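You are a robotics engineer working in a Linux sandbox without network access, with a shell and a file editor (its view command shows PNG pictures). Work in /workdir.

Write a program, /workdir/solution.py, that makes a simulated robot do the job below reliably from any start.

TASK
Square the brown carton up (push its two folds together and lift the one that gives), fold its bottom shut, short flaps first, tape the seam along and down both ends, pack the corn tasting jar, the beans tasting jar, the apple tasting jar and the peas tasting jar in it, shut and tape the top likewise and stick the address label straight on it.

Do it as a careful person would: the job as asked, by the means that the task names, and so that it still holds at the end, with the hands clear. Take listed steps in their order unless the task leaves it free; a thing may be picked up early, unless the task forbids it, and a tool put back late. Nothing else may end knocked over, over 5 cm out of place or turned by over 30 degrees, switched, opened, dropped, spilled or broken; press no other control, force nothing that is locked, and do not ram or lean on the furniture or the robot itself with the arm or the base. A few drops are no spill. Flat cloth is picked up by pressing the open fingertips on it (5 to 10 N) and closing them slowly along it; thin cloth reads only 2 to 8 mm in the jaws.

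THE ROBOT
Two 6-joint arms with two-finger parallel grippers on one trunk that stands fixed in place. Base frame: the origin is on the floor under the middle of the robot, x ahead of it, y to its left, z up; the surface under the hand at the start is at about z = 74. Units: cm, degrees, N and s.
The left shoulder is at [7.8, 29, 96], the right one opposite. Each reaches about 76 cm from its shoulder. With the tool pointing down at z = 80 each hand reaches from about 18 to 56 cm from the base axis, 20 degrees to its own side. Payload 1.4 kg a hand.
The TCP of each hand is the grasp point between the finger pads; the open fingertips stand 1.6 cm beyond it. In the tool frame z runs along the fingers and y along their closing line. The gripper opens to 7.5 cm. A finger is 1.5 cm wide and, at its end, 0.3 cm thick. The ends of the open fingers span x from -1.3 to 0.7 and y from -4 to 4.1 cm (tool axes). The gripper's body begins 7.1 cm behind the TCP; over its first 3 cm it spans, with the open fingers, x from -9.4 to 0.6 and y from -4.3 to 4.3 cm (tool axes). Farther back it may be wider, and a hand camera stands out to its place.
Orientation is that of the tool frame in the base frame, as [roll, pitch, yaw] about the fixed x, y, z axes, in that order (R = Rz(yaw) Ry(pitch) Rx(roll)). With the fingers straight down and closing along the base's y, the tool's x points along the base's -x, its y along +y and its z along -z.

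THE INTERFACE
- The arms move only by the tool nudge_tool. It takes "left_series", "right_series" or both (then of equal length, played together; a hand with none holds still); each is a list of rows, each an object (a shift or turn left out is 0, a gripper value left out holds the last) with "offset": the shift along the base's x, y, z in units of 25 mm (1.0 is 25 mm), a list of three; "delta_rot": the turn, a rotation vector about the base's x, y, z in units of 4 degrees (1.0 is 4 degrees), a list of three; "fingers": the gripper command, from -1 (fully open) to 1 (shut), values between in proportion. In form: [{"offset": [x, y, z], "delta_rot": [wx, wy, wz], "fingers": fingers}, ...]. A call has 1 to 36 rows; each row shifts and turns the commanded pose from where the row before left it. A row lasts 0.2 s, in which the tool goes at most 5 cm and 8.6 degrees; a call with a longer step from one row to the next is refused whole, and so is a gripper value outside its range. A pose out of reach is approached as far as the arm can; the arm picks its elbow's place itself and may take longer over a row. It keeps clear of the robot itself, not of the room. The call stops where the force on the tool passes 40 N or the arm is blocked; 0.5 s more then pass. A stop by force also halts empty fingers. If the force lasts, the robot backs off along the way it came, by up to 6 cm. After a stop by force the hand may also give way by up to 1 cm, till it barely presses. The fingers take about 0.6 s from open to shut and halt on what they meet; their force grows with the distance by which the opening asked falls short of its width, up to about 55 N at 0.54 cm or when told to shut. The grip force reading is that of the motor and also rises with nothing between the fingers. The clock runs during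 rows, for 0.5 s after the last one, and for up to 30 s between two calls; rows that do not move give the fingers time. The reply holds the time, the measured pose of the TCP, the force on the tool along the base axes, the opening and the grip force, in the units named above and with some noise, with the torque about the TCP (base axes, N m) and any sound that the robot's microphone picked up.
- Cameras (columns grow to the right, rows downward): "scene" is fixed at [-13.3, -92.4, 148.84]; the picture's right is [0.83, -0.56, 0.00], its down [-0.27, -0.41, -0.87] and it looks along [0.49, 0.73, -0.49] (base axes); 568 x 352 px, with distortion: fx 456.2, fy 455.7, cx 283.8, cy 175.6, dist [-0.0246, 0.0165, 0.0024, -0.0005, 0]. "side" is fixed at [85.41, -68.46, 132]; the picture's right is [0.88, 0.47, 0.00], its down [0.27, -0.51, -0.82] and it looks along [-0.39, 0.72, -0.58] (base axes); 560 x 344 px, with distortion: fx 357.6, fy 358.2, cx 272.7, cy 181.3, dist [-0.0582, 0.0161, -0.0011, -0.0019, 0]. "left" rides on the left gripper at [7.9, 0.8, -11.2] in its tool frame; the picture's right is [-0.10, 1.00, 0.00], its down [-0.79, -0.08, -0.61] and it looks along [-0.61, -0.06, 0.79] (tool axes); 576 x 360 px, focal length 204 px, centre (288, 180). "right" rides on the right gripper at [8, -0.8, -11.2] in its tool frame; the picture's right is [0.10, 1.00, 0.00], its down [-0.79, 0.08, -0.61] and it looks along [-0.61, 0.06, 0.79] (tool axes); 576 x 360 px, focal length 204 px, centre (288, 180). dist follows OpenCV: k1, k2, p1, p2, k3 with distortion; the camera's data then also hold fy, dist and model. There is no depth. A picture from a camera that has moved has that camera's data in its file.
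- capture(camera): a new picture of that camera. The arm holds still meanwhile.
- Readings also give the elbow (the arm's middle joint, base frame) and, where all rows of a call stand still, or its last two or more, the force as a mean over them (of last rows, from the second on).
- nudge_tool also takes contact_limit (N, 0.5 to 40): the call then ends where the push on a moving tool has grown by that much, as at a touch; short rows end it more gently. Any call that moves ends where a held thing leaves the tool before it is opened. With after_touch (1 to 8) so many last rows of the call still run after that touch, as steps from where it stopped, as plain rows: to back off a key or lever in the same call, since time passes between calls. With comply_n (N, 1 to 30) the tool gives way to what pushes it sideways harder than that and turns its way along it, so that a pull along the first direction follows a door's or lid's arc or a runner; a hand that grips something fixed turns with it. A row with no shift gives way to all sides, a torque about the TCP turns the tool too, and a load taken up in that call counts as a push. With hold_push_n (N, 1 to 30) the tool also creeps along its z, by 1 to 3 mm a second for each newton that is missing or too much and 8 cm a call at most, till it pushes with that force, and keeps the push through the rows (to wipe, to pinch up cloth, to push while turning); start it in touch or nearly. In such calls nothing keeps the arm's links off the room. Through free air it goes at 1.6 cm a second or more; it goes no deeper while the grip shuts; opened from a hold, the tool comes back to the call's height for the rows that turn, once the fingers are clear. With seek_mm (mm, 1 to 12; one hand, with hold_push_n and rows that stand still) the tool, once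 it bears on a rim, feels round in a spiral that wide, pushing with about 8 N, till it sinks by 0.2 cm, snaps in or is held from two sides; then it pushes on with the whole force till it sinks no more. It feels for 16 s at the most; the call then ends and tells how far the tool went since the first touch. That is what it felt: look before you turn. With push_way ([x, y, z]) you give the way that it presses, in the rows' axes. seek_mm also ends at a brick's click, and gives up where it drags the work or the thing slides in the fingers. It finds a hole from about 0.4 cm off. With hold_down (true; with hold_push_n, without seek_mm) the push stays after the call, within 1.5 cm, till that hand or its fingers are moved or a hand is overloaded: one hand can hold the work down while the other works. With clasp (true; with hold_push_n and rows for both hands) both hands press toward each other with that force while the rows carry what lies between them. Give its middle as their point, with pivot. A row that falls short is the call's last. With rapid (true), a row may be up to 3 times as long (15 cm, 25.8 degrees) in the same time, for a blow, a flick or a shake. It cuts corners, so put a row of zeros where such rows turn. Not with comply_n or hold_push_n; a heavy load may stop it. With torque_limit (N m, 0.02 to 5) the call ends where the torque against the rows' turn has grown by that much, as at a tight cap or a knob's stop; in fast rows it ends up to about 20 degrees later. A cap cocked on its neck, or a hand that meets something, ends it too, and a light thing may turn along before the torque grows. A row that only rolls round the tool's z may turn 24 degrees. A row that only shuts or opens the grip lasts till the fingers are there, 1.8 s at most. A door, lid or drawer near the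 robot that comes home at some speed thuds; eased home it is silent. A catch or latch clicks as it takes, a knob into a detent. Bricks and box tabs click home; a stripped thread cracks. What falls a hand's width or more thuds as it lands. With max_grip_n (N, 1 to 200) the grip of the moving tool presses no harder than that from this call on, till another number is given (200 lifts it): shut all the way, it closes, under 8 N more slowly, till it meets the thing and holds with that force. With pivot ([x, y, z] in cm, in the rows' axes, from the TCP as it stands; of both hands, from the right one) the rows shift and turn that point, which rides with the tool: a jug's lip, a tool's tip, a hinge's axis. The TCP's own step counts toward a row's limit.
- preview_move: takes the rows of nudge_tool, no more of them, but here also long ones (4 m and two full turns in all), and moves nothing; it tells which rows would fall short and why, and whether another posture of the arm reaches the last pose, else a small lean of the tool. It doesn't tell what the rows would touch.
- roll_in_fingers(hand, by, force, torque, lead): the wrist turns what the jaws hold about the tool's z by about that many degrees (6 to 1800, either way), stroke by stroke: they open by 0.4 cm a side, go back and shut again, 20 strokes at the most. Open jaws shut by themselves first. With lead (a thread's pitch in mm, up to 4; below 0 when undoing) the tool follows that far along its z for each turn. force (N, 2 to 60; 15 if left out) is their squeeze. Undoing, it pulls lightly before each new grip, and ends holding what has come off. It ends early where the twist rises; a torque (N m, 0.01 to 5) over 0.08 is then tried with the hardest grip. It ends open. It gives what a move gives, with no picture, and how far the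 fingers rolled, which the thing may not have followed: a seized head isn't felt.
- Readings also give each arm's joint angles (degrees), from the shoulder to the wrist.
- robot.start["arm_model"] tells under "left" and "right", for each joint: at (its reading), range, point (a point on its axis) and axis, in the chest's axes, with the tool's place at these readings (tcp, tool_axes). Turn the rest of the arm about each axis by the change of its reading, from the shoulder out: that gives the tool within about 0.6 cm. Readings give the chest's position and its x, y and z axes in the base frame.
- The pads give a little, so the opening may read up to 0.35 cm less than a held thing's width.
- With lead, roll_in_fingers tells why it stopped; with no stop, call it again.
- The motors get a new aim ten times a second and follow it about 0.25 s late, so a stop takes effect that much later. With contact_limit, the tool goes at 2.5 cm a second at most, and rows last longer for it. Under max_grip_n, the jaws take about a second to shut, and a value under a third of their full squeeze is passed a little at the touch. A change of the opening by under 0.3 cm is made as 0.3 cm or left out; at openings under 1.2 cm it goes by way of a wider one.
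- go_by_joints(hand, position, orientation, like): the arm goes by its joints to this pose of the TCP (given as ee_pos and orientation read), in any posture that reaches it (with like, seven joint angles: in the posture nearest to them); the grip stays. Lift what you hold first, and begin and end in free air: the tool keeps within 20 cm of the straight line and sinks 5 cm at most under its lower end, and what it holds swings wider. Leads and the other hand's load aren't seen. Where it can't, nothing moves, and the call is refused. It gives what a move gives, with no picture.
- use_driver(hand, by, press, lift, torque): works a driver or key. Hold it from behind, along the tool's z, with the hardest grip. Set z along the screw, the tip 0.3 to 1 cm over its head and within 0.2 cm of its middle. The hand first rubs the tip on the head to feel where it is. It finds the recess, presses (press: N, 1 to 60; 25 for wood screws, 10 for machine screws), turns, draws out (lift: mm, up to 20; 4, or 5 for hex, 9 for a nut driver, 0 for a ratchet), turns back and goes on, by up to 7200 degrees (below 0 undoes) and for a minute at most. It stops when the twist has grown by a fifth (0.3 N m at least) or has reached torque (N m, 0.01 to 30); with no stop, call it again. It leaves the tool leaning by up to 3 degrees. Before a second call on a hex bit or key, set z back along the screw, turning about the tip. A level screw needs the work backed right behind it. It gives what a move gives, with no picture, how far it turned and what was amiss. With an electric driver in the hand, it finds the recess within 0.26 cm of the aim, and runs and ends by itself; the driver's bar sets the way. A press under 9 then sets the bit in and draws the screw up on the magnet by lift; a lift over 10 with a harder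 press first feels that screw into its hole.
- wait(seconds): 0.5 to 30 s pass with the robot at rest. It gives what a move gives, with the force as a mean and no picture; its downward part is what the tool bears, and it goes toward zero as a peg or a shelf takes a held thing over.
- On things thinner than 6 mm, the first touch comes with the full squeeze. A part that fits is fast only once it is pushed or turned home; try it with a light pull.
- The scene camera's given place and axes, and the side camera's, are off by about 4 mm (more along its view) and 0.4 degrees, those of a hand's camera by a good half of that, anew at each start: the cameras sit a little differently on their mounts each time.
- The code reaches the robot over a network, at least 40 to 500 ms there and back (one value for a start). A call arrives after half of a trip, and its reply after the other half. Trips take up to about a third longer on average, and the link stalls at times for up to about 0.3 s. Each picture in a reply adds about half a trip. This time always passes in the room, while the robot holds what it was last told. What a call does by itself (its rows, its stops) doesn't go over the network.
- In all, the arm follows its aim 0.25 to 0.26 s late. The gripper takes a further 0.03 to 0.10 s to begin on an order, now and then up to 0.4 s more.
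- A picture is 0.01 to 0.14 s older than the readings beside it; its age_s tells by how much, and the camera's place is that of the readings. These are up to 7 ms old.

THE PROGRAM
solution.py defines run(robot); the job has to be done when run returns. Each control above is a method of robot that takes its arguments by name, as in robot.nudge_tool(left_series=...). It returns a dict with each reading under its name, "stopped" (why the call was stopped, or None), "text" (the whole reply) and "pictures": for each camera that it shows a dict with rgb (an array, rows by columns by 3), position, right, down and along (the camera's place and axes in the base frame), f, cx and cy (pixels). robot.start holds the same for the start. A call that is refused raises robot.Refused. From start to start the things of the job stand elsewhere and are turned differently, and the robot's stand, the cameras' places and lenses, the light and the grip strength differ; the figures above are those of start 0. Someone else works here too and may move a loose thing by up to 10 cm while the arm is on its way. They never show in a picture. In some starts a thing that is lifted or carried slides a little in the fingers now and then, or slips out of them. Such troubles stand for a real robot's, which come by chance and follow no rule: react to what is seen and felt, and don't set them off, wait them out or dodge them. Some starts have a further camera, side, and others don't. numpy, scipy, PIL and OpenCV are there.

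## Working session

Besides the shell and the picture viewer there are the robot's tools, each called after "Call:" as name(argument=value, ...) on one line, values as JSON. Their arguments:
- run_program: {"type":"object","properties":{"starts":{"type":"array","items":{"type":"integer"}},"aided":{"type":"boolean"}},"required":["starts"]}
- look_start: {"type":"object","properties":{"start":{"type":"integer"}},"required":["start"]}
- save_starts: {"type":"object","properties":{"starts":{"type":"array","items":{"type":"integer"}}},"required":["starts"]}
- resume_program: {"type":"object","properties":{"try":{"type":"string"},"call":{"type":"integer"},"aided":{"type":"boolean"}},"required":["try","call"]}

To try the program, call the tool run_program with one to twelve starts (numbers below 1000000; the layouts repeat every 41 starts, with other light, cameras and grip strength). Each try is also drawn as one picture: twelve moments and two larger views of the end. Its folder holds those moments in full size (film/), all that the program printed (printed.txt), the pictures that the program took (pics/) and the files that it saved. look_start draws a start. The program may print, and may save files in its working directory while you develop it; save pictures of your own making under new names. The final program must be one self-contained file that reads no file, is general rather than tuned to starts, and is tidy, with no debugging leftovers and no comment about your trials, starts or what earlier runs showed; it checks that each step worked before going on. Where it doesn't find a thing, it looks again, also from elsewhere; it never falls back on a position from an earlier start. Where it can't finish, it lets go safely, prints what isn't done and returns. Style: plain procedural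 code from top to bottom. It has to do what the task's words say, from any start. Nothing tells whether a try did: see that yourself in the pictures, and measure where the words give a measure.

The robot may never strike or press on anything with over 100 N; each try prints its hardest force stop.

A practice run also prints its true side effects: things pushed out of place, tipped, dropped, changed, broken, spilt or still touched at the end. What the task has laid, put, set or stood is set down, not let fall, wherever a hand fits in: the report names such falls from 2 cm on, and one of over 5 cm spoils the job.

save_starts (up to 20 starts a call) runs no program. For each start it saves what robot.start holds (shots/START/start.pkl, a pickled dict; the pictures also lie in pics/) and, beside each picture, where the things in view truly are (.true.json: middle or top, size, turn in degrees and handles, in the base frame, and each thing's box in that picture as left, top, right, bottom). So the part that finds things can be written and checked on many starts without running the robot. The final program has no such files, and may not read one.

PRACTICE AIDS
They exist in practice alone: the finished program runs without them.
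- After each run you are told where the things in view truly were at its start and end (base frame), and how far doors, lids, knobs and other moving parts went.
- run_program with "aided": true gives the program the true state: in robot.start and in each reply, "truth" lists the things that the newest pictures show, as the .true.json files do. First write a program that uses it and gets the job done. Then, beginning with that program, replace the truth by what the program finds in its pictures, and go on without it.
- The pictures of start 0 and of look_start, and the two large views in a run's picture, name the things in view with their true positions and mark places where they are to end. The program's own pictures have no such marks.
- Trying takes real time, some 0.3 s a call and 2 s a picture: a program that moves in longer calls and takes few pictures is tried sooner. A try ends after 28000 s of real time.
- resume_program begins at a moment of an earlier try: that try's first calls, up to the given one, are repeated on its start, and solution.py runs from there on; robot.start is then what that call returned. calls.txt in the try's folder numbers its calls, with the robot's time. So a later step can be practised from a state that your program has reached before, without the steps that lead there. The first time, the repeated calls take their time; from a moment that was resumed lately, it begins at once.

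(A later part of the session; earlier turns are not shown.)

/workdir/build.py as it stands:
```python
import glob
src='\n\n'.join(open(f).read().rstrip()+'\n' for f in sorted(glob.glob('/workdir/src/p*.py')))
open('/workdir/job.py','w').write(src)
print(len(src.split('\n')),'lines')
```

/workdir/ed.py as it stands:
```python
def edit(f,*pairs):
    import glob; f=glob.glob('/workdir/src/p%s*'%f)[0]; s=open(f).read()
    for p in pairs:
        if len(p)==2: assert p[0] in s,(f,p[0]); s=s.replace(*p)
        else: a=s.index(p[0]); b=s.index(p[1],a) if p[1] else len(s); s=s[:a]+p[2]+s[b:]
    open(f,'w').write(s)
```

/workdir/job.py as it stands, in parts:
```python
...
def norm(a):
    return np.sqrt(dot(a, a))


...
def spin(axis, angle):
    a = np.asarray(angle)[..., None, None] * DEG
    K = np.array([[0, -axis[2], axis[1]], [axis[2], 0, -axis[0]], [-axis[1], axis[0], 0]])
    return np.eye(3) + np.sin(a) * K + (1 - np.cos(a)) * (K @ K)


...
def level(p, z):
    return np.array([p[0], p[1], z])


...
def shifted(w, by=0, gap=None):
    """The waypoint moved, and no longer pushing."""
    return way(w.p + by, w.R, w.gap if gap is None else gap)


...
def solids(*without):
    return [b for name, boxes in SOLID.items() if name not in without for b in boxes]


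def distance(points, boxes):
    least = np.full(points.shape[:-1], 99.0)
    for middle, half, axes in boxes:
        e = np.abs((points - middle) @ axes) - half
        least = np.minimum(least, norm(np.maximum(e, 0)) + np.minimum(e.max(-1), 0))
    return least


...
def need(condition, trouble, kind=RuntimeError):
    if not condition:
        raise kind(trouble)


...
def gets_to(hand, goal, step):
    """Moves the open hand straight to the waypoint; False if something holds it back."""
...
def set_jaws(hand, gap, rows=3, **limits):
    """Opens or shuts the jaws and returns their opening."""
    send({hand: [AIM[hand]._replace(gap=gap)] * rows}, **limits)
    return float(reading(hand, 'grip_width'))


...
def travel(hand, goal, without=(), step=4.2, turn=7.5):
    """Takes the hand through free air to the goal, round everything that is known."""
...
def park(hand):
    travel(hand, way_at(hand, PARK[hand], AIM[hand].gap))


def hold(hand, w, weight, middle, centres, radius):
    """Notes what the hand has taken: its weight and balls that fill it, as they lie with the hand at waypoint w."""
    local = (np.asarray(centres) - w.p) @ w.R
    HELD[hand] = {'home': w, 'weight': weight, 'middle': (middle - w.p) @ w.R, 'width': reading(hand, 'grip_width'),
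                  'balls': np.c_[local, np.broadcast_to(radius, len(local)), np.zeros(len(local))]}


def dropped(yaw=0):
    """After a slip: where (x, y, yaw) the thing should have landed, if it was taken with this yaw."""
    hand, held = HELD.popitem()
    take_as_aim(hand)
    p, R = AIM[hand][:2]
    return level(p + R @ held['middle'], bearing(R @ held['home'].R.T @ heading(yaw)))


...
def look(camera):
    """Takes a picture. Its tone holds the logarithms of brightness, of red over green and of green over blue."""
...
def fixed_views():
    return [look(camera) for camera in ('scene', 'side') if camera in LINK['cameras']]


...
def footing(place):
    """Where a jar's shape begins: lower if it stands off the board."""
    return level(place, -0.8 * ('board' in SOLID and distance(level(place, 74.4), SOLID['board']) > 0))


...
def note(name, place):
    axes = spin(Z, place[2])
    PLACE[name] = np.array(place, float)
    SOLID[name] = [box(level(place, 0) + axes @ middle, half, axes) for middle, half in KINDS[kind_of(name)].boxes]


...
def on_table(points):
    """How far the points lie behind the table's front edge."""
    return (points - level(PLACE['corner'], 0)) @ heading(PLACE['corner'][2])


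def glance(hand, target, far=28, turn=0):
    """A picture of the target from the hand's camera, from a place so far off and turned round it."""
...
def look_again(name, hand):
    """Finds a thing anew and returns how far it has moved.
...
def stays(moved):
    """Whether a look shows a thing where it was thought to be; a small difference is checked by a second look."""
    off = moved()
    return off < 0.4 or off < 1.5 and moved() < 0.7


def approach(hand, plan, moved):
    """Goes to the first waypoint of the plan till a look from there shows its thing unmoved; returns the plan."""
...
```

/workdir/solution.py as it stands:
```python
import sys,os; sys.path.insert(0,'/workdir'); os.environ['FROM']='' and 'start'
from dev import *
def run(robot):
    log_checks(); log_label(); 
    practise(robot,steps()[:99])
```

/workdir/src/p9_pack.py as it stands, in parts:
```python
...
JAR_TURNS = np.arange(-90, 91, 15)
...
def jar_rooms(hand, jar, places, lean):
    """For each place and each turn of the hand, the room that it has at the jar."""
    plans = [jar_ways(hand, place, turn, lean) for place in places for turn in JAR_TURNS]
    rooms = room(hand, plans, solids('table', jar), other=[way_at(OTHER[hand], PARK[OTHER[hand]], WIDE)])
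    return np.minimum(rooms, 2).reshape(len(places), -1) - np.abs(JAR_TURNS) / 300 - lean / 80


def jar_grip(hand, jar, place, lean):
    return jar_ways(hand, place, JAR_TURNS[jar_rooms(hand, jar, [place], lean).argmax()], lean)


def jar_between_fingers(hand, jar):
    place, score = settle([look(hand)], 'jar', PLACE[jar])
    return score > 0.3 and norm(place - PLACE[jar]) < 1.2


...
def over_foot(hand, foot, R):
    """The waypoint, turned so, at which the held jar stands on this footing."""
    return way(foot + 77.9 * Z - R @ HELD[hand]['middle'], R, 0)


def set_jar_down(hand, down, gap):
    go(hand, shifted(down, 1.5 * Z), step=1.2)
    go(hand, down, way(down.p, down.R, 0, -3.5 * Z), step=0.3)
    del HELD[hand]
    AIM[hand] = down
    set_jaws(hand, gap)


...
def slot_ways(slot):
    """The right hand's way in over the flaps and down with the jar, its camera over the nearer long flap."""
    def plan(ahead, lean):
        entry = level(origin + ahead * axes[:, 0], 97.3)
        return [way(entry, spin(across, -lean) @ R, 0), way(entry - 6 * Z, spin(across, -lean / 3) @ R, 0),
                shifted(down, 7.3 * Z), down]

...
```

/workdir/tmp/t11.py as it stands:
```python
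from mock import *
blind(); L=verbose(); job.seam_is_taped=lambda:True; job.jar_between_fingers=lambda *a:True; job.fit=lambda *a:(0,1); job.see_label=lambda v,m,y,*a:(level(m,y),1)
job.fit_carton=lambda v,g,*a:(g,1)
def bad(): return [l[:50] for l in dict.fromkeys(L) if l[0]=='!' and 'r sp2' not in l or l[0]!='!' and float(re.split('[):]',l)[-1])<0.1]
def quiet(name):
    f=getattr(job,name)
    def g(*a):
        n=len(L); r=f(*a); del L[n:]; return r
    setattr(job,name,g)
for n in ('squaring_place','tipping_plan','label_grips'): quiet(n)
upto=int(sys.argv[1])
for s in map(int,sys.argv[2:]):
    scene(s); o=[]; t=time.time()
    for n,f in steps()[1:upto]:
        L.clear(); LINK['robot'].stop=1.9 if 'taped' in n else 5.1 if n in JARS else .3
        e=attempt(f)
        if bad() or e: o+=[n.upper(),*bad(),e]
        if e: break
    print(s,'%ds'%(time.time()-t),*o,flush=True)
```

View /workdir/tmp/a.png

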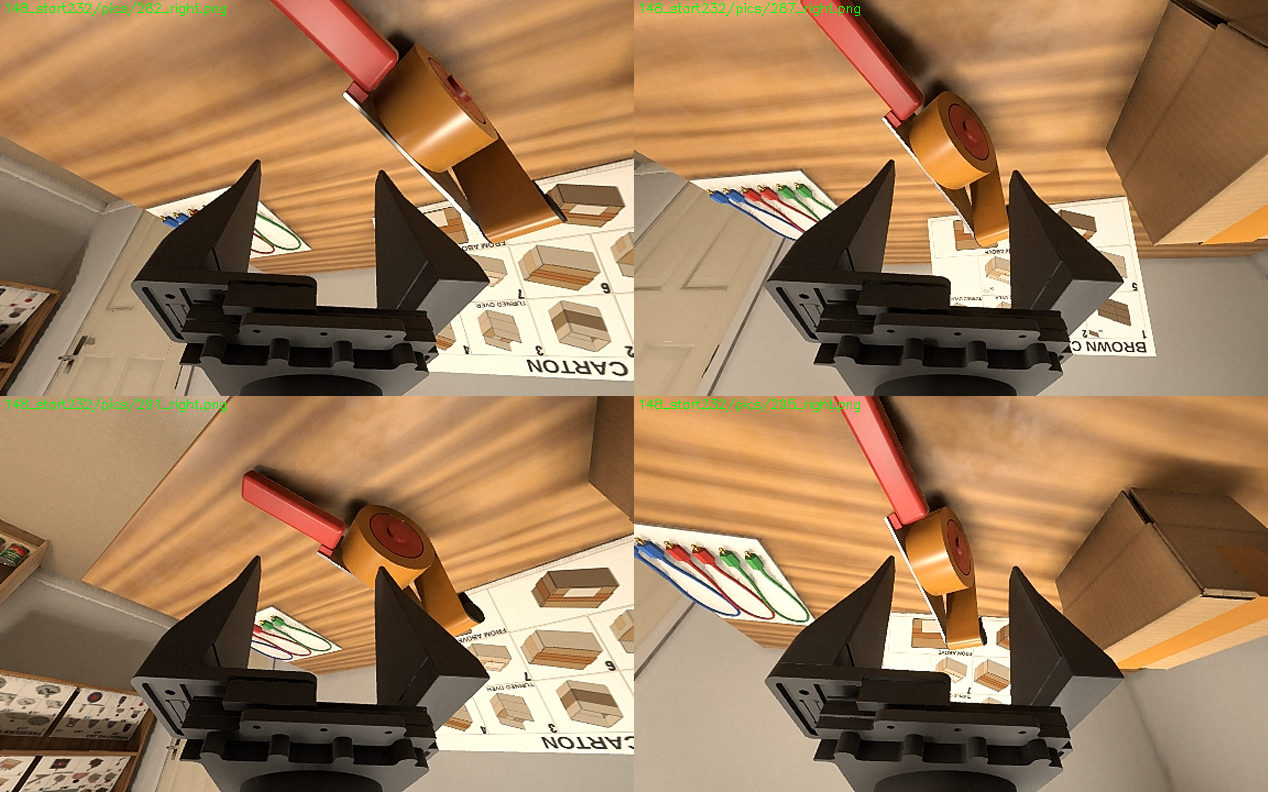

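```bash
cd /workdir && cp -r src tmp/src_148 && cat > tmp/e1.py <<'E'
from ed import edit
edit(9,
("- np.abs(JAR_TURNS) / 300 - lean / 80","- np.abs(JAR_TURNS) / 300 - abs(lean) / 80"),
("def take_jar(hand, jar, lean):","def over_foot(",'''def take_jar(hand, jar, lean):
    """Grips the jar and lifts it; False if it has been moved or the grip misses it."""
    park(OTHER[hand])
    travel(hand, jar_grip(hand, jar, PLACE[jar], lean)[0])
    if not stays(lambda: look_again(jar, hand)):
        return False
    *above, at = jar_grip(hand, jar, PLACE[jar], lean)
    travel(hand, above[0])
    around = gets_to(hand, above[1], 1.2) and gets_to(hand, at, 0.5) and jar_between_fingers(hand, jar)
    if around and 4.3 < set_jaws(hand, 0, 5, max_grip_n=200) < 5.7:
        foot = footing(PLACE[jar])
        hold(hand, at, 1.5, foot + 77.9 * Z, [foot + 77.2 * Z], 2.7)
        del SOLID[jar]
    else:
        set_jaws(hand, WIDE)
    go(hand, *[shifted(w, gap=AIM[hand].gap) for w in above[::-1]], step=1.5)
    return hand in HELD


'''),
("def relay_plan(jar):","def slot_ways(",'''def relay_plan(jar):
    """The room that there is, which hand takes the jar, how it leans, and where it sets it (None: in the carton)."""
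    plans = [(jar_rooms('right', jar, [PLACE[jar]], 0).max() + 0.1, 'right', 0, None)]
    if plans[0][0] > 0.8:
        return plans[0]
    spots = np.array(list(product(range(21, 48, 2), range(-18, 18, 2), [TABLE + 2])))
    off_board = distance(spots, [box(level(PLACE['board'], TABLE), (9, 8.5, 20), spin(Z, PLACE['board'][2]))])
    spots = spots[(on_table(spots) > 4) & (np.abs(off_board) > 3.2) & (distance(spots, solids('table', 'board', jar)) > 4)]
    spots = spots[(norm(spots - SHOULDER['right']) < 53) & (norm(spots - SHOULDER['left']) < 58)]
    spots = [PLACE[jar], *spots[::1 + len(spots) // 40]]
    onward = jar_rooms('right', jar, spots, 0).max(1)
    for hand, lean in product(HANDS, (0, 12, -12, 24, -24, 36, -36)):
        if jar_rooms(hand, jar, spots[:1], lean).max() > max(plan[0] for plan in plans):
            rooms = jar_rooms(hand, jar, spots, lean).max(1)
            plans += [(min(rooms[0], rooms[k], onward[k]), hand, lean, spots[k]) for k in range(1, len(spots))]
    return max(plans, key=lambda plan: plan[0])


def relay_jar(hand, jar, spot, lean):
    *above, at = jar_grip(hand, jar, spot, lean)
    travel(hand, shifted(above[0], gap=0), step=3)
    set_jar_down(hand, over_foot(hand, footing(spot), at.R), WIDE)
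    note(jar, level(spot, 0))
    go(hand, *above[::-1], step=1.5)


'''),
("def next_jar():","    views = [look('right')] + fixed_views()",'''def next_jar():
    """The plan for the next jar, or first for one that stands in its way, and that jar."""
    plans = []
    for jar in JARS:
        if jar in PLACE and not (plans and plans[-1][0] > 0.6):
            plans.append(relay_plan(jar) + (jar,))
    return max(plans, key=lambda plan: plan[0])[1:]


def pack_jar(slot):
    for _ in range(10):
        (hand, lean, spot, jar), above = next_jar(), []
        try:
            if not take_jar(hand, jar, lean):
                continue
            if spot is not None:
                relay_jar(hand, jar, spot, lean)
                continue
            *above, down = approach(hand, lambda: slot_ways(slot), see_from_here)
            go(hand, *above, step=1.2, turn=4)
            set_jar_down(hand, down, 6.1)
            del PLACE[jar]
        except Slip:
            note(jar, dropped())
        way_out = [shifted(w, gap=AIM[hand].gap) for w in above[::-1] if w.p[2] > AIM[hand].p[2]]
        go(hand, AIM[hand], *way_out, step=1.5, turn=4)
        if jar not in PLACE:
            break
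        glance(hand, level(PLACE[jar], TABLE + 4))
        look_again(jar, hand)
    else:
        need(False, 'the %s jar cannot be brought to the carton' % jar)
'''))
E
./py tmp/e1.py && ./mk.sh "" 99 && sed -n '/^def pack_jar/,$p' src/p9_pack.py && cat src/pb_run.py && cat mk.sh && (./py tmp/t11.py 99 39 29 3 2>&1 | cut -c1-200 | tail -30)
```

```text
2384 lines
def pack_jar(slot):
    for _ in range(10):
        (hand, lean, spot, jar), above = next_jar(), []
        try:
            if not take_jar(hand, jar, lean):
                continue
            if spot is not None:
                relay_jar(hand, jar, spot, lean)
                continue
            *above, down = approach(hand, lambda: slot_ways(slot), see_from_here)
            go(hand, *above, step=1.2, turn=4)
            set_jar_down(hand, down, 6.1)
            del PLACE[jar]
        except Slip:
            note(jar, dropped())
        way_out = [shifted(w, gap=AIM[hand].gap) for w in above[::-1] if w.p[2] > AIM[hand].p[2]]
        go(hand, AIM[hand], *way_out, step=1.5, turn=4)
        if jar not in PLACE:
            break
        glance(hand, level(PLACE[jar], TABLE + 4))
        look_again(jar, hand)
    else:
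        need(False, 'the %s jar cannot be brought to the carton' % jar)
    views = [look('right')] + fixed_views()
    see_carton('right', 0.7, 6, views)
    origin, axes = carton_frame()
    _, score = fit(views[:1], lambda x: placed(KINDS['jar'].shape, level(origin + axes @ level(x, 0), 0), axes), slot, [0.6, 0.6])
    need(score > 0.2, 'the %s jar is not seen standing in the carton' % jar)
# ---------------------------------------------------------------- the job

def fold_shut():
    fold_short_flaps()
    fold_long_flaps()


def let_go(hand):
    """Stops pushing, sets down what the hand holds, and takes the hand clear."""
    go(hand, shifted(AIM[hand]), step=0.5)
    if hand in HELD:
        home = shifted(HELD[hand]['home'], gap=0)
        travel(hand, shifted(home, 3 * Z), step=2)
        go(hand, home, step=0.4)
        del HELD[hand]
    set_jaws(hand, min(WIDE, reading(hand, 'grip_width') + 1.5))
    park(hand)


def run(robot):
    steps = [('finding the things', lambda: find_things(survey())), ('squaring the carton', square_up),
             ('standing it up', lambda: stand_up('on legs')), ('folding its bottom', fold_shut),
             ('taping its bottom', tape_seam), ('tipping it over', tip_over),
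             ('standing it on its bottom', lambda: stand_up('upright'))]
    steps += [('packing jar %d' % (k + 1), lambda slot=slot: pack_jar(slot)) for k, slot in enumerate(SLOTS)]
    steps += [('folding the top', fold_shut), ('taping the top', tape_seam), ('sticking the label on', stick_label)]
    connect(robot)
    for k, (_, step) in enumerate(steps):
        try:
            step()
        except (RuntimeError, robot.Refused) as trouble:
            print('Stopped: %s. Not done: %s.' % (trouble, ', '.join(name for name, _ in steps[k:])))
            break
    for hand in HANDS:
        try:
            let_go(hand)
        except (RuntimeError, robot.Refused) as trouble:
            print('The %s hand is not clear: %s.' % (hand, trouble))
#!/bin/bash
# mk.sh START NSTEPS [extra code]
cd /workdir; python3 build.py
cat > solution.py <<F
import sys,os; sys.path.insert(0,'/workdir'); os.environ['FROM']='$1' and 'start$1'
from dev import *
def run(robot):
    log_checks(); log_label(); $3
    practise(robot,steps()[:$2])
F
39 25s
29 23s
3 32s
```

```bash
cd /workdir && cat dev.py; cat src/p3_fit.py
```

```text
import sys,pickle,time,os,traceback
sys.path.insert(0,'/workdir')
import job
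from job import *
np.set_printoptions(precision=2,suppress=True,linewidth=170)
TRUE={}
def tone(rgb):
    red, green, blue = cv2.split(np.log(cv2.GaussianBlur(rgb.astype(np.float32), (0, 0), 0.6) + 12))
    return cv2.merge([green, 3 * (red - green), 1.5 * (green - blue)])
def slim(views): return [{k:(x.astype(np.float16) if k=='clear' else x) for k,x in v.items() if k!='tone'} for v in views]
def fat(views): return [dict(v,clear=v['clear'].astype(np.float32),tone=tone(v['rgb'])) for v in views]
class Spy:
    def __init__(s,robot): s.robot=robot; s.start=robot.start; s.n=0; s.note(robot.start)
    def note(s,r):
        for t in r.get('truth',[]): TRUE[t['name'].replace('brown carton ','')]=dict(t,call=s.n)
        for l in r.get('text','').split('\n'):
            if s.n and l and not l.startswith(('left_','right_','clock','chest','stopped','picture','A new','truth','stops so far')) and 'joints allow' not in l and not(l.startswith('heard') and 'thud' not in l and 'snap' not in l) and 'left_ee_pos' in r:
                print('  NOTE',s.n,l.replace(' hand out of reach, approached as far as the arm can','').replace('a rip','r')[:200])
    def __getattr__(s,name):
        def call(**kw):
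            s.n+=1; r=getattr(s.robot,name)(**kw)
            if name!='capture': r.pop('truth',None); s.moved=s.n
            if r.get('stopped'): print('  STOP',s.n,str(r['stopped'])[:80])
            s.note(r); return r
        return call
def true_places(T):
    P={}
    if 'inside' in T:
        i=T['inside']; P['flat carton']=np.r_[(np.array(i['top'])+4*heading(i['yaw']+90)+6.75*heading(i['yaw']))[:2],i['yaw']]
    for k,n,d in [('board','tasting jar board',0),('label','address label',90),('gun','red tape gun',0)]+[(j,j+' tasting jar',0) for j in ('corn','beans','apple','peas')]:
        if n in T: P[k]=np.r_[T[n]['centre'][:2],T[n]['yaw']+d]
    return P
def true_carton(tag='',brief=False):
    T={k:t for k,t in TRUE.items() if t['call']>LINK['robot'].moved}; sh=None
    for n in ('left wall','right wall','back wall'):
        if n in T: sh=T[n]['now'] if n!='back wall' else 180-T[n]['now']
    if sh is None: return print(tag,'no truth')
    k=np.cos(sh*DEG)*6.8; s=np.sin(sh*DEG); W={'front':(-k,-6.9*s,4.55),'back':(k,6.9*s,4.55),'left':(-9.7,0,4.2),'right':(9.7,0,4.2)}; A=[]; B=[]
    for w,(a,b,h) in W.items():
        n='brown carton' if w=='front' else w+' wall'
        if n in T: A.append([a,b,0]); B.append(T[n]['centre'])
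        for e,sg in (('top',-1),('bottom',1)):
            if '%s %s flap'%(w,e) in T: A.append([a,b,sg*h]); B.append(T['%s %s flap'%(w,e)]['pivot'])
    A=np.array(A); B=np.array(B); M=Rotation.align_vectors(B-B.mean(0),A-A.mean(0))[0].as_matrix(); O=B.mean(0)-M@A.mean(0)
    o,ax=carton_frame(); end='bottom' if M[:,2]@ax[:,2]>0 else 'top'; f=[]; legs=[]
    for d in (X,Y,-X,-Y):
        w=max(W,key=lambda w:unit(M@[*W[w][:2],0])@ax@d); t=T.get('%s %s flap'%(w,end)); f.append('%d'%round(t['now']) if t else '?')
        t=T.get('%s %s flap'%(w,'top' if end=='bottom' else 'bottom'))
        if t and abs(t['now']-STANCES[CARTON['stance']][2])>3: legs.append('leg%d:%d'%(len(f)-1,t['now']))
    f+=legs
    x=M[:,0]*np.sign(M[:,0]@ax[:,0]); z=M[:,2]*np.sign(M[:,2]@ax[:,2]); r=Rotation.from_matrix(np.c_[x,np.cross(z,x),z]@ax.T).as_rotvec(degrees=True)
    if brief: return print(tag,'| d%.1f %.1f %.1f r%d %d %d s%d'%(*(O-o)@ax,*r.round(),sh),*f)
    st=CARTON['state']; print(tag,'n%d t%d'%(LINK['robot'].n,LINK['now']['clock']),'est %.1f %.1f y%d s%d'%tuple(st[:4]),*st[4:].round().astype(int),'| true d%.1f %.1f %.1f r%d %d %d s%d'%(*(O-o),*r.round(),sh),*f)
SCORE=[0]
def spy_on():
    f0,s0=job.fit,job.see_carton
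    def fit(*a,**k):
        r=f0(*a,**k); SCORE[0]=r[1]; return r
    def see(*a,**k):
        try: return s0(*a,**k)
        finally: true_carton('see %.2f'%SCORE[0])
    job.fit,job.see_carton=fit,see; n0=job.send; l0=job.settle
    def trace(*a): print(LINK['robot'].n,*a,file=open('trace.txt','a'))
    def send(tracks,*a,**k):
        r=n0(tracks,*a,**k); f=[x.name for x in traceback.extract_stack() if x.name not in('send','go','move','both')][-1]
        trace(f,*['%s tip%s d%s F%s T%s w%.1f'%(h[0],(here(h).p+1.6*here(h).R[:,2]).round(1),(here(h).p-AIM[h].p).round(1),reading(h,'force').round().astype(int),reading(h,'wrist_torque').round(1),reading(h,'grip_width')) for h in tracks]); return r
    def settle(v,k,p):
        r=l0(v,k,p); trace('settle',k,len(v),r[0].round(1),'%.2f'%r[1]); return r
    k0=job.look
    def look_(c):
        r=k0(c); pickle.dump((LINK['robot'].n,{k:v for k,v in LINK['now'].items() if k[:4] in('left','righ')},{k:getattr(job,k) for k in STATE}),open('looks.pkl','ab')); return r
    job.send,job.settle,job.look=send,settle,look_
STATE=('SENT','AIM','HELD','FAULT','PLACE','SOLID','CARTON')
def save(name):
    pickle.dump(({k:getattr(job,k) for k in STATE},{k:v for k,v in LINK.items() if k not in('robot','now')},LINK['robot'].n,LINK['now']['clock']),open('state_%s.pkl'%name,'wb')); print('== %s n%d t%d'%(name,LINK['robot'].n,LINK['now']['clock']))
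def restore(robot):
    import glob
    for f in sorted(glob.glob('/workdir/runs/*%s/state_*.pkl'%os.environ.get('FROM','')),reverse=True):
        S,L,n,t=pickle.load(open(f,'rb'))
        if -0.25<robot.start['clock']-t<(40 if 'failed' in f else 0.25) and all(norm(S['SENT'][h][0]-robot.start[h+'_ee_pos'])<6 for h in HANDS):
            for k in STATE: getattr(job,k).clear(); getattr(job,k).update(S[k])
            LINK.update(L,robot=robot,now=robot.start); CARTON.setdefault('taped','taped' in f); robot.n=robot.moved=n; return f.split('state_')[1][:-4]
    raise RuntimeError('no state for %s'%robot.start['clock'])
def practise(robot,steps):
    out=sys.stdout; sys.stdout=open('log.txt','w',1)
    try: r=practise_(robot,steps)
    finally: sys.stdout=out
    print(r)
def practise_(robot,steps):
    robot=Spy(robot); spy_on(); names=[n for n,_ in steps]
    if robot.start['clock']>1: steps=steps[names.index(restore(robot))+1:]
    else: connect(robot)
    for n,f in steps:
        try: f()
        except Exception as e:
            m=' '.join(['FAILED',n,'n%d'%robot.n,repr(e)[:200]]+['%s:%d'%(x.name,x.lineno) for x in traceback.extract_tb(e.__traceback__)[1:] if 'job' in x.filename and x.name not in('need','go','move')]); print(m); LINK['now']=robot.wait(seconds=0.5); save('failed'); [look(h) for h in HANDS]; fixed_views(); 'state' in CARTON and true_carton('end'); return m
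        LINK['now']=robot.wait(seconds=0.5); save(n)
    return 'done'
def short(tag=''):
    for c in ('scene','side','left','right'):
        if c in LINK['cameras']:
            LINK['robot'].capture(camera=c)
            if sum(t['call']>LINK['robot'].moved for k,t in TRUE.items() if 'flap' in k)>=7: break
    true_carton(tag,True)
def watch(*names,every=99):
    m0=job.move
    def move(ways,**k):
        if not any(x.name in names for x in traceback.extract_stack()[-4:]): return m0(ways,**k)
        for i in range(0,len(list(ways.values())[0]),every):
            r=m0({h:w[i:i+every] for h,w in ways.items()},**k); o,ax=carton_frame()
            short(' '.join('%s%s F%s'%(h[0],((here(h).p+1.6*here(h).R[:,2]-o)@ax).round(1),(reading(h,'force')@ax).round().astype(int)) for h in ways).replace('  ',' ').replace('[ ','['))
        return r
    job.move=move
def log_rolls():
    r0=job.roll
    def roll(*a,**k):
        r=r0(*a,**k); o,ax=gun_frame(here('right')); A=carton_frame()[1]; side=((o+ax@ROLLER-carton_top())@A)[1]
        print(LINK['robot'].n,*['%g'%x for x in np.round(a[-1],1)],'-> %.1f %.1f y%.1f'%(*r,side),'F%d %d'%tuple((reading('right','force')@A)[::2]),'T%.2f'%(reading('right','wrist_torque')@A)[1],'l%d'%(np.arcsin(ax[:,0]@A[:,0])/DEG),'a%d %d'%tuple((ax[:,2]@A)[::2]/DEG),'rip'*LINK['now']['text'].split('heard')[-1].count(' rip')*heard('rip'),'snap'*heard('snap')); return r
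    job.roll=roll
def log_checks():
    t0=job.tape_shown
    def ts(*a):
        r=t0(*a); print('shown',r.round(2)); return r
    job.tape_shown=ts
    h0=job.see_gun
    def sih():
        r=h0(); print('inhand',LINK['robot'].n,'%.2f'%SCORE[0],HELD['right']['slid'].round(1)[[0,2,4]],r); return r
    job.see_gun=sih
def steps():
    return ([('found',lambda:find_things(survey())),('squared',job.square_up),('stood',lambda:job.stand_up('on legs')),('short',job.fold_short_flaps),('folded',job.fold_long_flaps),
      ('taped',job.tape_seam),('tipped',job.tip_over),('turned',lambda:job.stand_up('upright'))]+[(j,lambda k=k:job.pack_jar(k)) for j,k in zip(JARS,SLOTS)]
      +[('short2',job.fold_short_flaps),('folded2',job.fold_long_flaps),('taped2',job.tape_seam)]+([('labelled',job.stick_label)] if hasattr(job,'stick_label') else []))

def log_label():
    s0=job.see_label
    def sl(v,m,y,*a):
        r=s0(v,m,y,*a); t=TRUE['address label']; print('label n%d'%LINK['robot'].n,'exp',m.round(1),round(y,1),'seen',r[0].round(1),'%.2f'%r[1],'true',t['centre'],t['yaw']+90,t['foot_top_z'],t['call']); return r
    job.see_label=sl
def fine_wall():
    r0=job.roll
    def roll(*a,**k):
        if len(a)==2 and len(a[1])==5 and a[1][3]>0 and abs(a[1][1]-a[0][1])>3:
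            r0(a[0])
            for s in np.linspace(a[0],a[1],8)[1:]:
                r=r0(tuple(s)); print('fine',r.round(1),[l for l in LINK['now']['text'].split('\n') if 'heard' in l])
                if heard('snap'): [LINK['robot'].capture(camera=c) for c in ('scene','right')]
            LINK['now']['text']+='\nheard: rip'
            return r
        return r0(*a,**k)
    job.roll=roll
# ---------------------------------------------------------------- shapes and their edges in the pictures

def pieces(corners, counts):
    """A line through the corners, cut into so many pieces a side."""
    corners = np.asarray(corners, float)
    sides = zip(corners, corners[1:], np.broadcast_to(counts, len(corners) - 1))
    points = np.concatenate([np.linspace(a, b, n, endpoint=False) for a, b, n in sides] + [corners[-1:]])
    return np.stack([points[:-1], points[1:]], 1)


def joined(shapes):
    """A shape is a pair: pieces of its edges, and the rectangles (corner, side, side) that may hide them."""
    return tuple(np.concatenate(part) for part in zip(*shapes))


def placed(shape, origin, axes):
    return shape[0] @ axes.T + origin, shape[1] @ axes.T + np.outer(X, origin)


def ring(middle, radius, count=12):
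    return pieces([middle + radius * heading(a) for a in np.linspace(0, 360, count + 1)], 1), np.zeros((0, 3, 3))


def block(middle, half):
    middle, sides = np.asarray(middle, float), np.diag(half)
    square = np.array([(1, 1, 0), (-1, 1, 0), (-1, -1, 0), (1, -1, 0), (1, 1, 0)])
    counts = [max(2, int(0.8 * half[k % 2])) for k in range(4)]
    edges = [pieces(middle + (square + s * Z) * half, counts) for s in ((1, -1) if half[2] > 0.1 else (1,))]
    if half[2] > 1.5:
        edges += [pieces(middle + np.array([c - Z, c + Z]) * half, 3) for c in square[:4]]
    faces = [[middle + s * sides[k] - sides[k - 1] - sides[k - 2], 2 * sides[k - 1], 2 * sides[k - 2]]
             for k in range(3) for s in (1, -1)]
    return np.concatenate(edges), np.array(faces)


def unblocked(eye, points, faces):
    corner, a, b = faces.swapaxes(0, 1)
    normal, ray = unit(np.cross(a, b)), points - eye
    t = dot(corner - eye, normal) / (ray @ normal.T + 1e-9)
    hit = eye + t[..., None] * ray[:, None] - corner
    inside = np.maximum(np.abs(dot(hit, a) / dot(a, a) - 0.5), np.abs(dot(hit, b) / dot(b, b) - 0.5)) < 0.5
    return ~((t > 0) & (t < 1) & inside & (np.abs(dot(points[:, None] - corner, normal)) > 0.1)).any(1)


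def profiles(view, shape, span):
    """For the edge pieces in sight: their numbers, their normals, and the picture's edge strength along these."""
    edges, faces = shape
    middles = edges.mean(1)
    pixels, ahead = project(view, middles), depth(view, middles)
    run = np.diff(project(view, edges), axis=1)[:, 0]
    inside = (pixels > 0).all(1) & (pixels < view['clear'].shape[::-1]).all(1)
    seen = np.flatnonzero(inside & (ahead > 3) & (norm(run) > 2) & unblocked(view['at'], middles, faces))
    along, length = unit(run[seen]), np.minimum(norm(run[seen]), 14)[:, None]
    normal = along[:, ::-1] * [-1, 1]
    if not len(seen):
        return seen, normal, np.zeros((0, 2 * span + 1))
    line = pixels[seen, None] + np.arange(-span - 4, span + 5)[:, None] * normal[:, None]
    strip = line[:, :, None] + np.linspace(-0.45, 0.45, 7)[:, None] * (length * along)[:, None, None]
    tone = sample(view['tone'], strip).mean(2)
    free = ~maximum_filter1d(sample(view['clear'], line) < ahead[seen, None], 9, axis=1)[:, 4:-4]
    step = norm(tone[:, 2:] - tone[:, :-2])
    step = np.maximum(step[:, 3:-3] - 0.8 * np.minimum(step[:, :-6], step[:, 6:]) - 0.012, 0) * free
    peak = maximum_filter1d(step, 5, axis=1)
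    strength = step ** 2 / (peak + 1e-6) / (peak + 0.06) * np.sqrt(length / 14)
    keep = free.mean(1) > 0.3
    return seen[keep], normal[keep], strength[keep]


def best_shift(strength, slopes, start, scale):
    """The change of the parameters, in their spreads, that lays the most pieces on edges, and the share that do."""
    rows = np.arange(len(strength), dtype=np.float32)
    blurred = {w: gaussian_filter1d(maximum_filter1d(strength, w), 0.35 * w + 0.2).astype(np.float32)
               for w in (1, 3, 5, 9)}

    def worth(width, shifts):
        columns = (shifts @ slopes.T + strength.shape[1] // 2).astype(np.float32)
        hits = cv2.remap(blurred[width], columns, np.tile(rows, (len(shifts), 1)), cv2.INTER_LINEAR)
        return hits.sum(1) - 0.5 * dot(start + shifts, start + shifts)

    found = []
    for widest in (9, 5, 3):
        mean, spread = np.zeros(len(start)), np.eye(len(start)) * scale ** 2
        for turn in range(16):
            shifts = RNG.multivariate_normal(mean, spread, 1500 if turn < 3 else 400)
            pixels = np.sqrt(dot(slopes @ spread, slopes).mean())
            width = 1 if pixels < 1.5 or turn > 12 else min(widest, 3 if pixels < 4 else 5 if pixels < 9 else 9)
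            best = shifts[np.argsort(-worth(width, shifts))[:40]]
            mean, spread = best.mean(0), 0.75 * np.cov(best.T) + 0.2 * spread
        found.append(mean)
    shift = found[np.argmax(worth(1, np.array(found)))]
    return shift, worth(3, shift[None])[0] / (len(strength) + 4)


def fit(views, model, guess, spread, scales=(1, 0.4, 0.12)):
    """The parameters near the guess that lay the model's edges on those in the pictures, and how well (0 to 1)."""
    x, steps = np.array(guess, float), np.diag(spread)[np.nonzero(spread)]
    gone = np.zeros(len(steps))
    for scale in scales:
        shape = model(x)
        middles = shape[0].mean(1)
        varied = np.array([model(x + 0.05 * step)[0].mean(1) for step in steps])
        strength, slopes = [], []
        for view in views:
            seen, normal, profile = profiles(view, shape, int(10 + 50 * scale))
            strength.append(profile)
            slopes.append(dot(project(view, varied[:, seen]) - project(view, middles[seen]), normal).T / 0.05)
        if sum(map(len, strength)) < 8:
            return x, 0
        shift, score = best_shift(np.concatenate(strength), np.concatenate(slopes), gone, scale)
        x, gone = x + shift @ steps, gone + shift
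    return x, score


# ---------------------------------------------------------------- calibration

ARM_SPREAD = [0.5, 0.5, 0.5, 2.5, 2, 2] + [0.25] * 3 + [0.2] * 3 + [0.6, 0.4, 0.4] + [0.4, 0.6]
FAULT_SPREAD = np.array(2 * ARM_SPREAD + [0.4] * 12)


def match_features(views):
    """Spots seen in two pictures: the pictures' numbers and the rays to the spot in each camera's axes."""
    sift = cv2.SIFT_create(900, contrastThreshold=0.015)
    rays, marks, pairs, paired = [], [], [], []
    for view in views:
        mask = cv2.erode((view['clear'] > 900).astype(np.uint8), np.ones((9, 9)))
        spots, mark = sift.detectAndCompute(cv2.cvtColor(view['rgb'], cv2.COLOR_RGB2GRAY), mask)
        need(len(spots) > 2, 'the %s camera shows nothing' % view['camera'])
        flat = (np.array([[s.pt] for s in spots]) - 0.25 - view['centre']) / view['focus']
        rays.append(unit(np.c_[cv2.undistortPoints(flat, np.eye(3), view['dist'])[:, 0], np.ones(len(spots))]))
        marks.append(np.sqrt(mark / mark.sum(1, keepdims=True)))
    for a, b in combinations(range(len(views)), 2):
        unlike = 1 - marks[a] @ marks[b].T
        partner, two = unlike.argmin(1), np.partition(unlike, 1, axis=1)
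        sure = (two[:, 0] < 0.55 * two[:, 1]) & (unlike.argmin(0)[partner] == np.arange(len(partner)))
        pairs += [(a, b)] * sure.sum()
        paired.append(np.stack([rays[a][sure], rays[b][partner[sure]]], 1))
    return np.array(pairs), np.concatenate(paired)


def sight_lines(views, matches):
    pairs, rays = matches
    at, axes = np.array([v['at'] for v in views]), np.array([v['axes'] for v in views])
    return at[pairs.T], np.einsum('knij,nkj->kni', axes[pairs.T], rays)


def mismatch(views, matches):
    """By how many degrees the two sight lines to each spot miss each other."""
    at, (a, b) = sight_lines(views, matches)
    base = at[1] - at[0]
    slack = np.hypot(norm(np.cross(a, np.cross(b, base))), norm(np.cross(b, np.cross(base, a))))
    return dot(base, np.cross(a, b)) / (slack + 1e-9) / DEG


def adjust(views, misfit, tolerances, x=(), spread=()):
    """Sets the faults of arms and cameras, and the parameters x, so that the misfit (degrees) is least."""
    def errors(values):
        FAULT.update(zip(FAULT, np.split(values[:46], [17, 34, 40])))
        aim_views(views)
        return misfit(values[46:])

    values = np.concatenate([*FAULT.values(), x])
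    prior, spread = np.r_[np.zeros(46), x], np.r_[FAULT_SPREAD, spread]
    for turn, tolerance in enumerate(tolerances):
        error = errors(values)
        if turn % 4 == 0:
            slopes = np.array([errors(values + 0.01 * step) - error for step in np.eye(len(values))]) / 0.01
        weighted = slopes / (2 * tolerance * (1 + (error / tolerance / 1.5) ** 2)) ** 2
        values = values - np.linalg.solve(weighted @ slopes.T + np.diag(spread ** -2.0),
                                          weighted @ error + (values - prior) / spread ** 2)
    errors(values)
    return values[46:]
```

```bash
cd /workdir && ./mk.sh 234 12
```

```text
2384 lines
```

Call:
resume_program(try="148_start234", call=395, aided=true)

```text
start 234: the program ran to its end; ended at 766 s after 94 calls; force stops 0; side effects: none; picture: runs/149_start234/film.png
truly, at the start (base frame, cm): brown carton middle [37.2, -9.8, 74.2], turned -95.0 degrees; corn tasting jar middle [41.4, 12.2, 77.9], turned 106.0 degrees; brown carton inside top [33.3, -9.4, 81.1], turned -95.0 degrees; beans tasting jar middle [38.9, 20.9, 77.9], turned 106.0 degrees; apple tasting jar middle [33.1, 9.9, 77.9], turned 106.0 degrees; peas tasting jar middle [30.6, 18.5, 77.9], turned 106.0 degrees; address label middle [51.6, 10.8, 81.5], turned -97.0 degrees; brown carton left bottom flap middle [29.9, -6.4, 74.8], turned to 0.0 degrees (shut 90.0, open 0.0); brown carton front bottom flap middle [29.3, -9.1, 74.2], turned to -0.0 degrees (shut 90.0, open 0.0); brown carton left wall middle [37.5, -7.0, 74.8], turned to 2.0 degrees (shut 90.0, open 0.0); brown carton back bottom flap middle [28.1, -22.5, 75.0], turned to 0.0 degrees (shut 90.0, open 0.0); tasting jar board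 middle [36.0, 15.4, 74.4], turned 106.0 degrees; brown carton left top flap middle [45.1, -7.7, 74.8], turned to 0.0 degrees (shut 90.0, open 0.0); brown carton back wall middle [36.0, -23.2, 75.0], turned to 178.0 degrees (shut 90.0, open 0.0); brown carton right bottom flap middle [28.2, -25.3, 74.4], turned to -0.0 degrees (shut 90.0, open 0.0); brown carton front top flap middle [45.2, -10.5, 74.2], turned to -0.0 degrees (shut 90.0, open 0.0)
truly, at the end (base frame, cm): brown carton middle [45.5, -23.9, 78.7], turned -175.0 degrees; corn tasting jar middle [48.3, -13.9, 77.8], turned -98.0 degrees; brown carton inside top [44.9, -17.0, 74.8], turned -175.0 degrees; beans tasting jar middle [40.7, -14.5, 77.8], turned -79.0 degrees; apple tasting jar middle [48.4, -20.0, 77.8], turned 110.0 degrees; peas tasting jar middle [41.0, -20.2, 77.8], turned 109.0 degrees; address label middle [51.6, 10.8, 81.5], turned -97.0 degrees; brown carton right top flap middle [35.0, -17.8, 86.3], turned to -4.6 degrees (shut 90.0, open 0.0); brown carton front top flap middle [45.5, -23.9, 86.7], turned to -0.6 degrees (shut 90.0, open 0.0); brown carton back top flap middle [44.3, -10.1, 86.7], turned to 1.4 degrees (shut 90.0, open 0.0); brown carton left top flap middle [54.5, -16.1, 86.4], turned to 1.3 degrees (shut 90.0, open 0.0); brown carton right wall middle [35.3, -17.7, 78.7], turned to 89.8 degrees (shut 90.0, open 0.0); brown carton back wall middle [44.3, -10.0, 78.7], turned to 90.2 degrees (shut 90.0, open 0.0); brown carton right bottom flap middle [38.7, -17.5, 74.6], turned to 89.8 degrees (shut 90.0, open 0.0); brown carton left wall middle [54.6, -16.1, 78.7], turned to 89.8 degrees (shut 90.0, open 0.0); brown carton front bottom flap middle [45.2, -20.4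, 74.2], turned to 90.2 degrees (shut 90.0, open 0.0)
truly, parts that move: brown carton left bottom flap turns from 90 (shut) to 0 (open) degrees: 0 at the start, 0 to 106.2 on the way, 89.8 at the end; brown carton front bottom flap turns from 90 (shut) to 0 (open) degrees: -0 at the start, -1.7 to 90.4 on the way, 90.2 at the end; brown carton left wall turns from 90 (shut) to 0 (open) degrees: 2 at the start, 2 to 135 on the way, 89.8 at the end; brown carton back bottom flap turns from 90 (shut) to 0 (open) degrees: 0 at the start, -22.6 to 90.4 on the way, 90.2 at the end; brown carton left top flap turns from 90 (shut) to 0 (open) degrees: 0 at the start, 0 to 2.2 on the way, 1.3 at the end; brown carton back wall turns from 90 (shut) to 0 (open) degrees: 178 at the start, 45 to 178 on the way, 90.2 at the end; brown carton right bottom flap turns from 90 (shut) to 0 (open) degrees: -0 at the start, -0 to 99.1 on the way, 89.8 at the end; brown carton front top flap turns from 90 (shut) to 0 (open) degrees: -0 at the start, -2.2 to 1.4 on the way, -0.6 at the end
done
```

```bash
cd /workdir && cut -c1-160 runs/149*/log.txt; ./mk.sh 244 99
```

```text
see 0.45 n440 t694 est 44.9 -16.7 y4 s91 4 1 -4 0 | true d0.1 -0.1 0.0 r0 0 0 s89 1 1 -4 -1
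see 0.45 n449 t709 est 44.9 -16.7 y5 s90 1 1 -4 -1 | true d0.2 -0.2 0.0 r0 0 0 s89 1 1 -4 -1
== apple n450 t710
see 0.45 n479 t751 est 45.0 -16.7 y4 s89 3 1 -5 -1 | true d-0.0 -0.2 0.0 r0 0 0 s89 1 1 -4 -1
see 0.45 n488 t764 est 44.9 -16.5 y5 s90 3 4 -7 -3 | true d-0.0 -0.5 0.0 r0 0 0 s89 1 1 -5 -1
== peas n489 t766
2384 lines
```

Call:
resume_program(try="148_start244", call=447, aided=true)

```text
start 244: the program ran to its end; ended at 1201 s after 262 calls; force stops 0; side effects: none; picture: runs/150_start244/film.png
truly, at the start (base frame, cm): brown carton middle [37.8, -8.1, 74.2], turned -41.0 degrees; corn tasting jar middle [23.2, 21.0, 77.9], turned 16.0 degrees; brown carton inside top [35.2, -11.1, 81.1], turned -41.0 degrees; beans tasting jar middle [31.8, 23.6, 77.9], turned 16.0 degrees; apple tasting jar middle [20.8, 29.3, 77.9], turned 16.0 degrees; peas tasting jar middle [29.4, 31.8, 77.9], turned 16.0 degrees; address label middle [47.1, 18.7, 81.5], turned -60.0 degrees; brown carton left wall middle [35.8, -6.3, 74.8], turned to 2.0 degrees (shut 90.0, open 0.0); tasting jar board middle [26.3, 26.4, 74.4], turned 16.0 degrees; brown carton left bottom flap middle [30.7, -12.0, 74.8], turned to 0.0 degrees (shut 90.0, open 0.0); brown carton left top flap middle [40.8, -0.6, 74.8], turned to 0.0 degrees (shut 90.0, open 0.0); brown carton front bottom flap middle [32.5, -14.2, 74.2], turned to 0.0 degrees (shut 90.0, open 0.0); black hose plug middle [47.3, 38.0, 75.6], turned -32.0 degrees; brown carton front top flap middle [43.1, -2.1, 74.2], turned to 0.0 degrees (shut 90.0, open 0.0); black hose plug middle [47.0, 41.8, 75.6], turned 41.0 degrees; yellow hose plug middle [46.7, 45.6, 75.6], turned -9.0 degrees
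truly, at the end (base frame, cm): brown carton middle [47.7, -14.5, 78.7], turned -162.0 degrees; address label middle [44.7, -4.7, 83.5], turned -73.0 degrees; brown carton right top flap middle [39.6, -9.8, 82.9], turned to 90.0 degrees (shut 90.0, open 0.0); brown carton front top flap middle [46.6, -11.3, 83.3], turned to 90.3 degrees (shut 90.0, open 0.0); brown carton back top flap middle [44.5, -4.6, 83.3], turned to 90.3 degrees (shut 90.0, open 0.0); brown carton left top flap middle [51.5, -6.0, 82.9], turned to 90.0 degrees (shut 90.0, open 0.0); brown carton right wall middle [36.3, -10.9, 78.7], turned to 89.9 degrees (shut 90.0, open 0.0); brown carton back wall middle [43.5, -1.3, 78.7], turned to 90.1 degrees (shut 90.0, open 0.0); brown carton left wall middle [54.8, -5.0, 78.7], turned to 89.9 degrees (shut 90.0, open 0.0); tasting jar board middle [26.3, 26.4, 74.4], turned 16.0 degrees; label feeder middle [50.0, 20.3, 77.7], turned -60.0 degrees; black hose plug middle [47.3, 38.0, 75.6], turned -32.0 degrees; black hose plug middle [47.0, 41.8, 75.6], turned 41.0 degrees; carton leaflet middle [71.0, -10.4, 87.3], turned -74.0 degrees; yellow hose plug middle [46.7, 45.6, 75.6], turned -9.0 degrees; yellow hose plug middle [46.4, 49.4, 75.6], turned 18.0 degrees
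truly, parts that move: brown carton left wall turns from 90 (shut) to 0 (open) degrees: 2 at the start, 2 to 135 on the way, 89.9 at the end; brown carton left bottom flap turns from 90 (shut) to 0 (open) degrees: 0 at the start, 0 to 105.9 on the way, 89.7 at the end; brown carton left top flap turns from 90 (shut) to 0 (open) degrees: 0 at the start, 0 to 105.6 on the way, 90 at the end; brown carton front bottom flap turns from 90 (shut) to 0 (open) degrees: 0 at the start, -0.9 to 90.4 on the way, 90 at the end; brown carton front top flap turns from 90 (shut) to 0 (open) degrees: 0 at the start, -6 to 90.4 on the way, 90.3 at the end; brown carton back bottom flap turns from 90 (shut) to 0 (open) degrees: 0 at the start, -20.4 to 90.4 on the way, 90 at the end; brown carton back wall turns from 90 (shut) to 0 (open) degrees: 178 at the start, 45 to 178 on the way, 90.1 at the end; brown carton back top flap turns from 90 (shut) to 0 (open) degrees: -0.1 at the start, -1.3 to 90.4 on the way, 90.3 at the end
done
```

```bash
cd /workdir && ls -d runs/*start87; for r in runs/*start87; do echo $r; grep -n "left the tool\|FAILED\|thud" $r/log.txt | cut -c1-110; done; grep -n "settle gun" runs/128_start87/trace.txt | cut -c1-70; ls runs/128_start87; grep -n "CUBE" src/*.py | head -3
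```

```text
runs/125_start87
runs/127_start87
runs/128_start87
runs/125_start87
21:  STOP 257 stopped in row 8 (right hand): the held thing left the tool; the commanded pose 
22:FAILED taped n257 RuntimeError('a move was cut short') tape_seam:1857 run_tape:1804 travel:424
runs/127_start87
18:FAILED taped n268 RuntimeError('the tape does not stick to an end of the carton') tape_seam:1972 run_tape:1
runs/128_start87
26:  STOP 332 stopped in row 10 (right hand): the held thing left the tool; the commanded pose
27:FAILED x n332 RuntimeError('the seam is not taped') tape_seam:2005
10:235 settle gun 1 [ 54.1 -47.8  -7.5] 0.34
11:235 settle gun 1 [ 52.9 -49.7  -8. ] 0.57
13:237 settle gun 1 [ 52.9 -49.9  -7.7] 0.63
26:254 settle gun 1 [ 51.8 -49.9  -7.9] 0.55
39:271 settle gun 1 [ 51.1 -49.9  -7.8] 0.66
52:288 settle gun 1 [ 51.8 -50.7  -8.7] 0.51
65:305 settle gun 1 [ 52.3 -51.5  -7.3] 0.58
78:322 settle gun 1 [ 51.  -51.6  -6.8] 0.54
calls.txt
film
film.png
log.txt
looks.pkl
pics
printed.txt
solution.py
state_failed.pkl
trace.txt
src/p2_see.py:3:CUBE = np.array(list(product((-1, 1), repeat=3)))
src/p2_see.py:46:    parts = [finger, finger * [1, -1, 1], CUBE * [5.1, max(half + 3, 4.5), 0.6] - [4.3, 0, 7.6],
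src/p2_see.py:47:             CUBE * [5.1, 4.5, 2] - [4.3, 0, 10], CUBE * [3.6, 3.6, 4.5] - [4.4, 0, 16],
```

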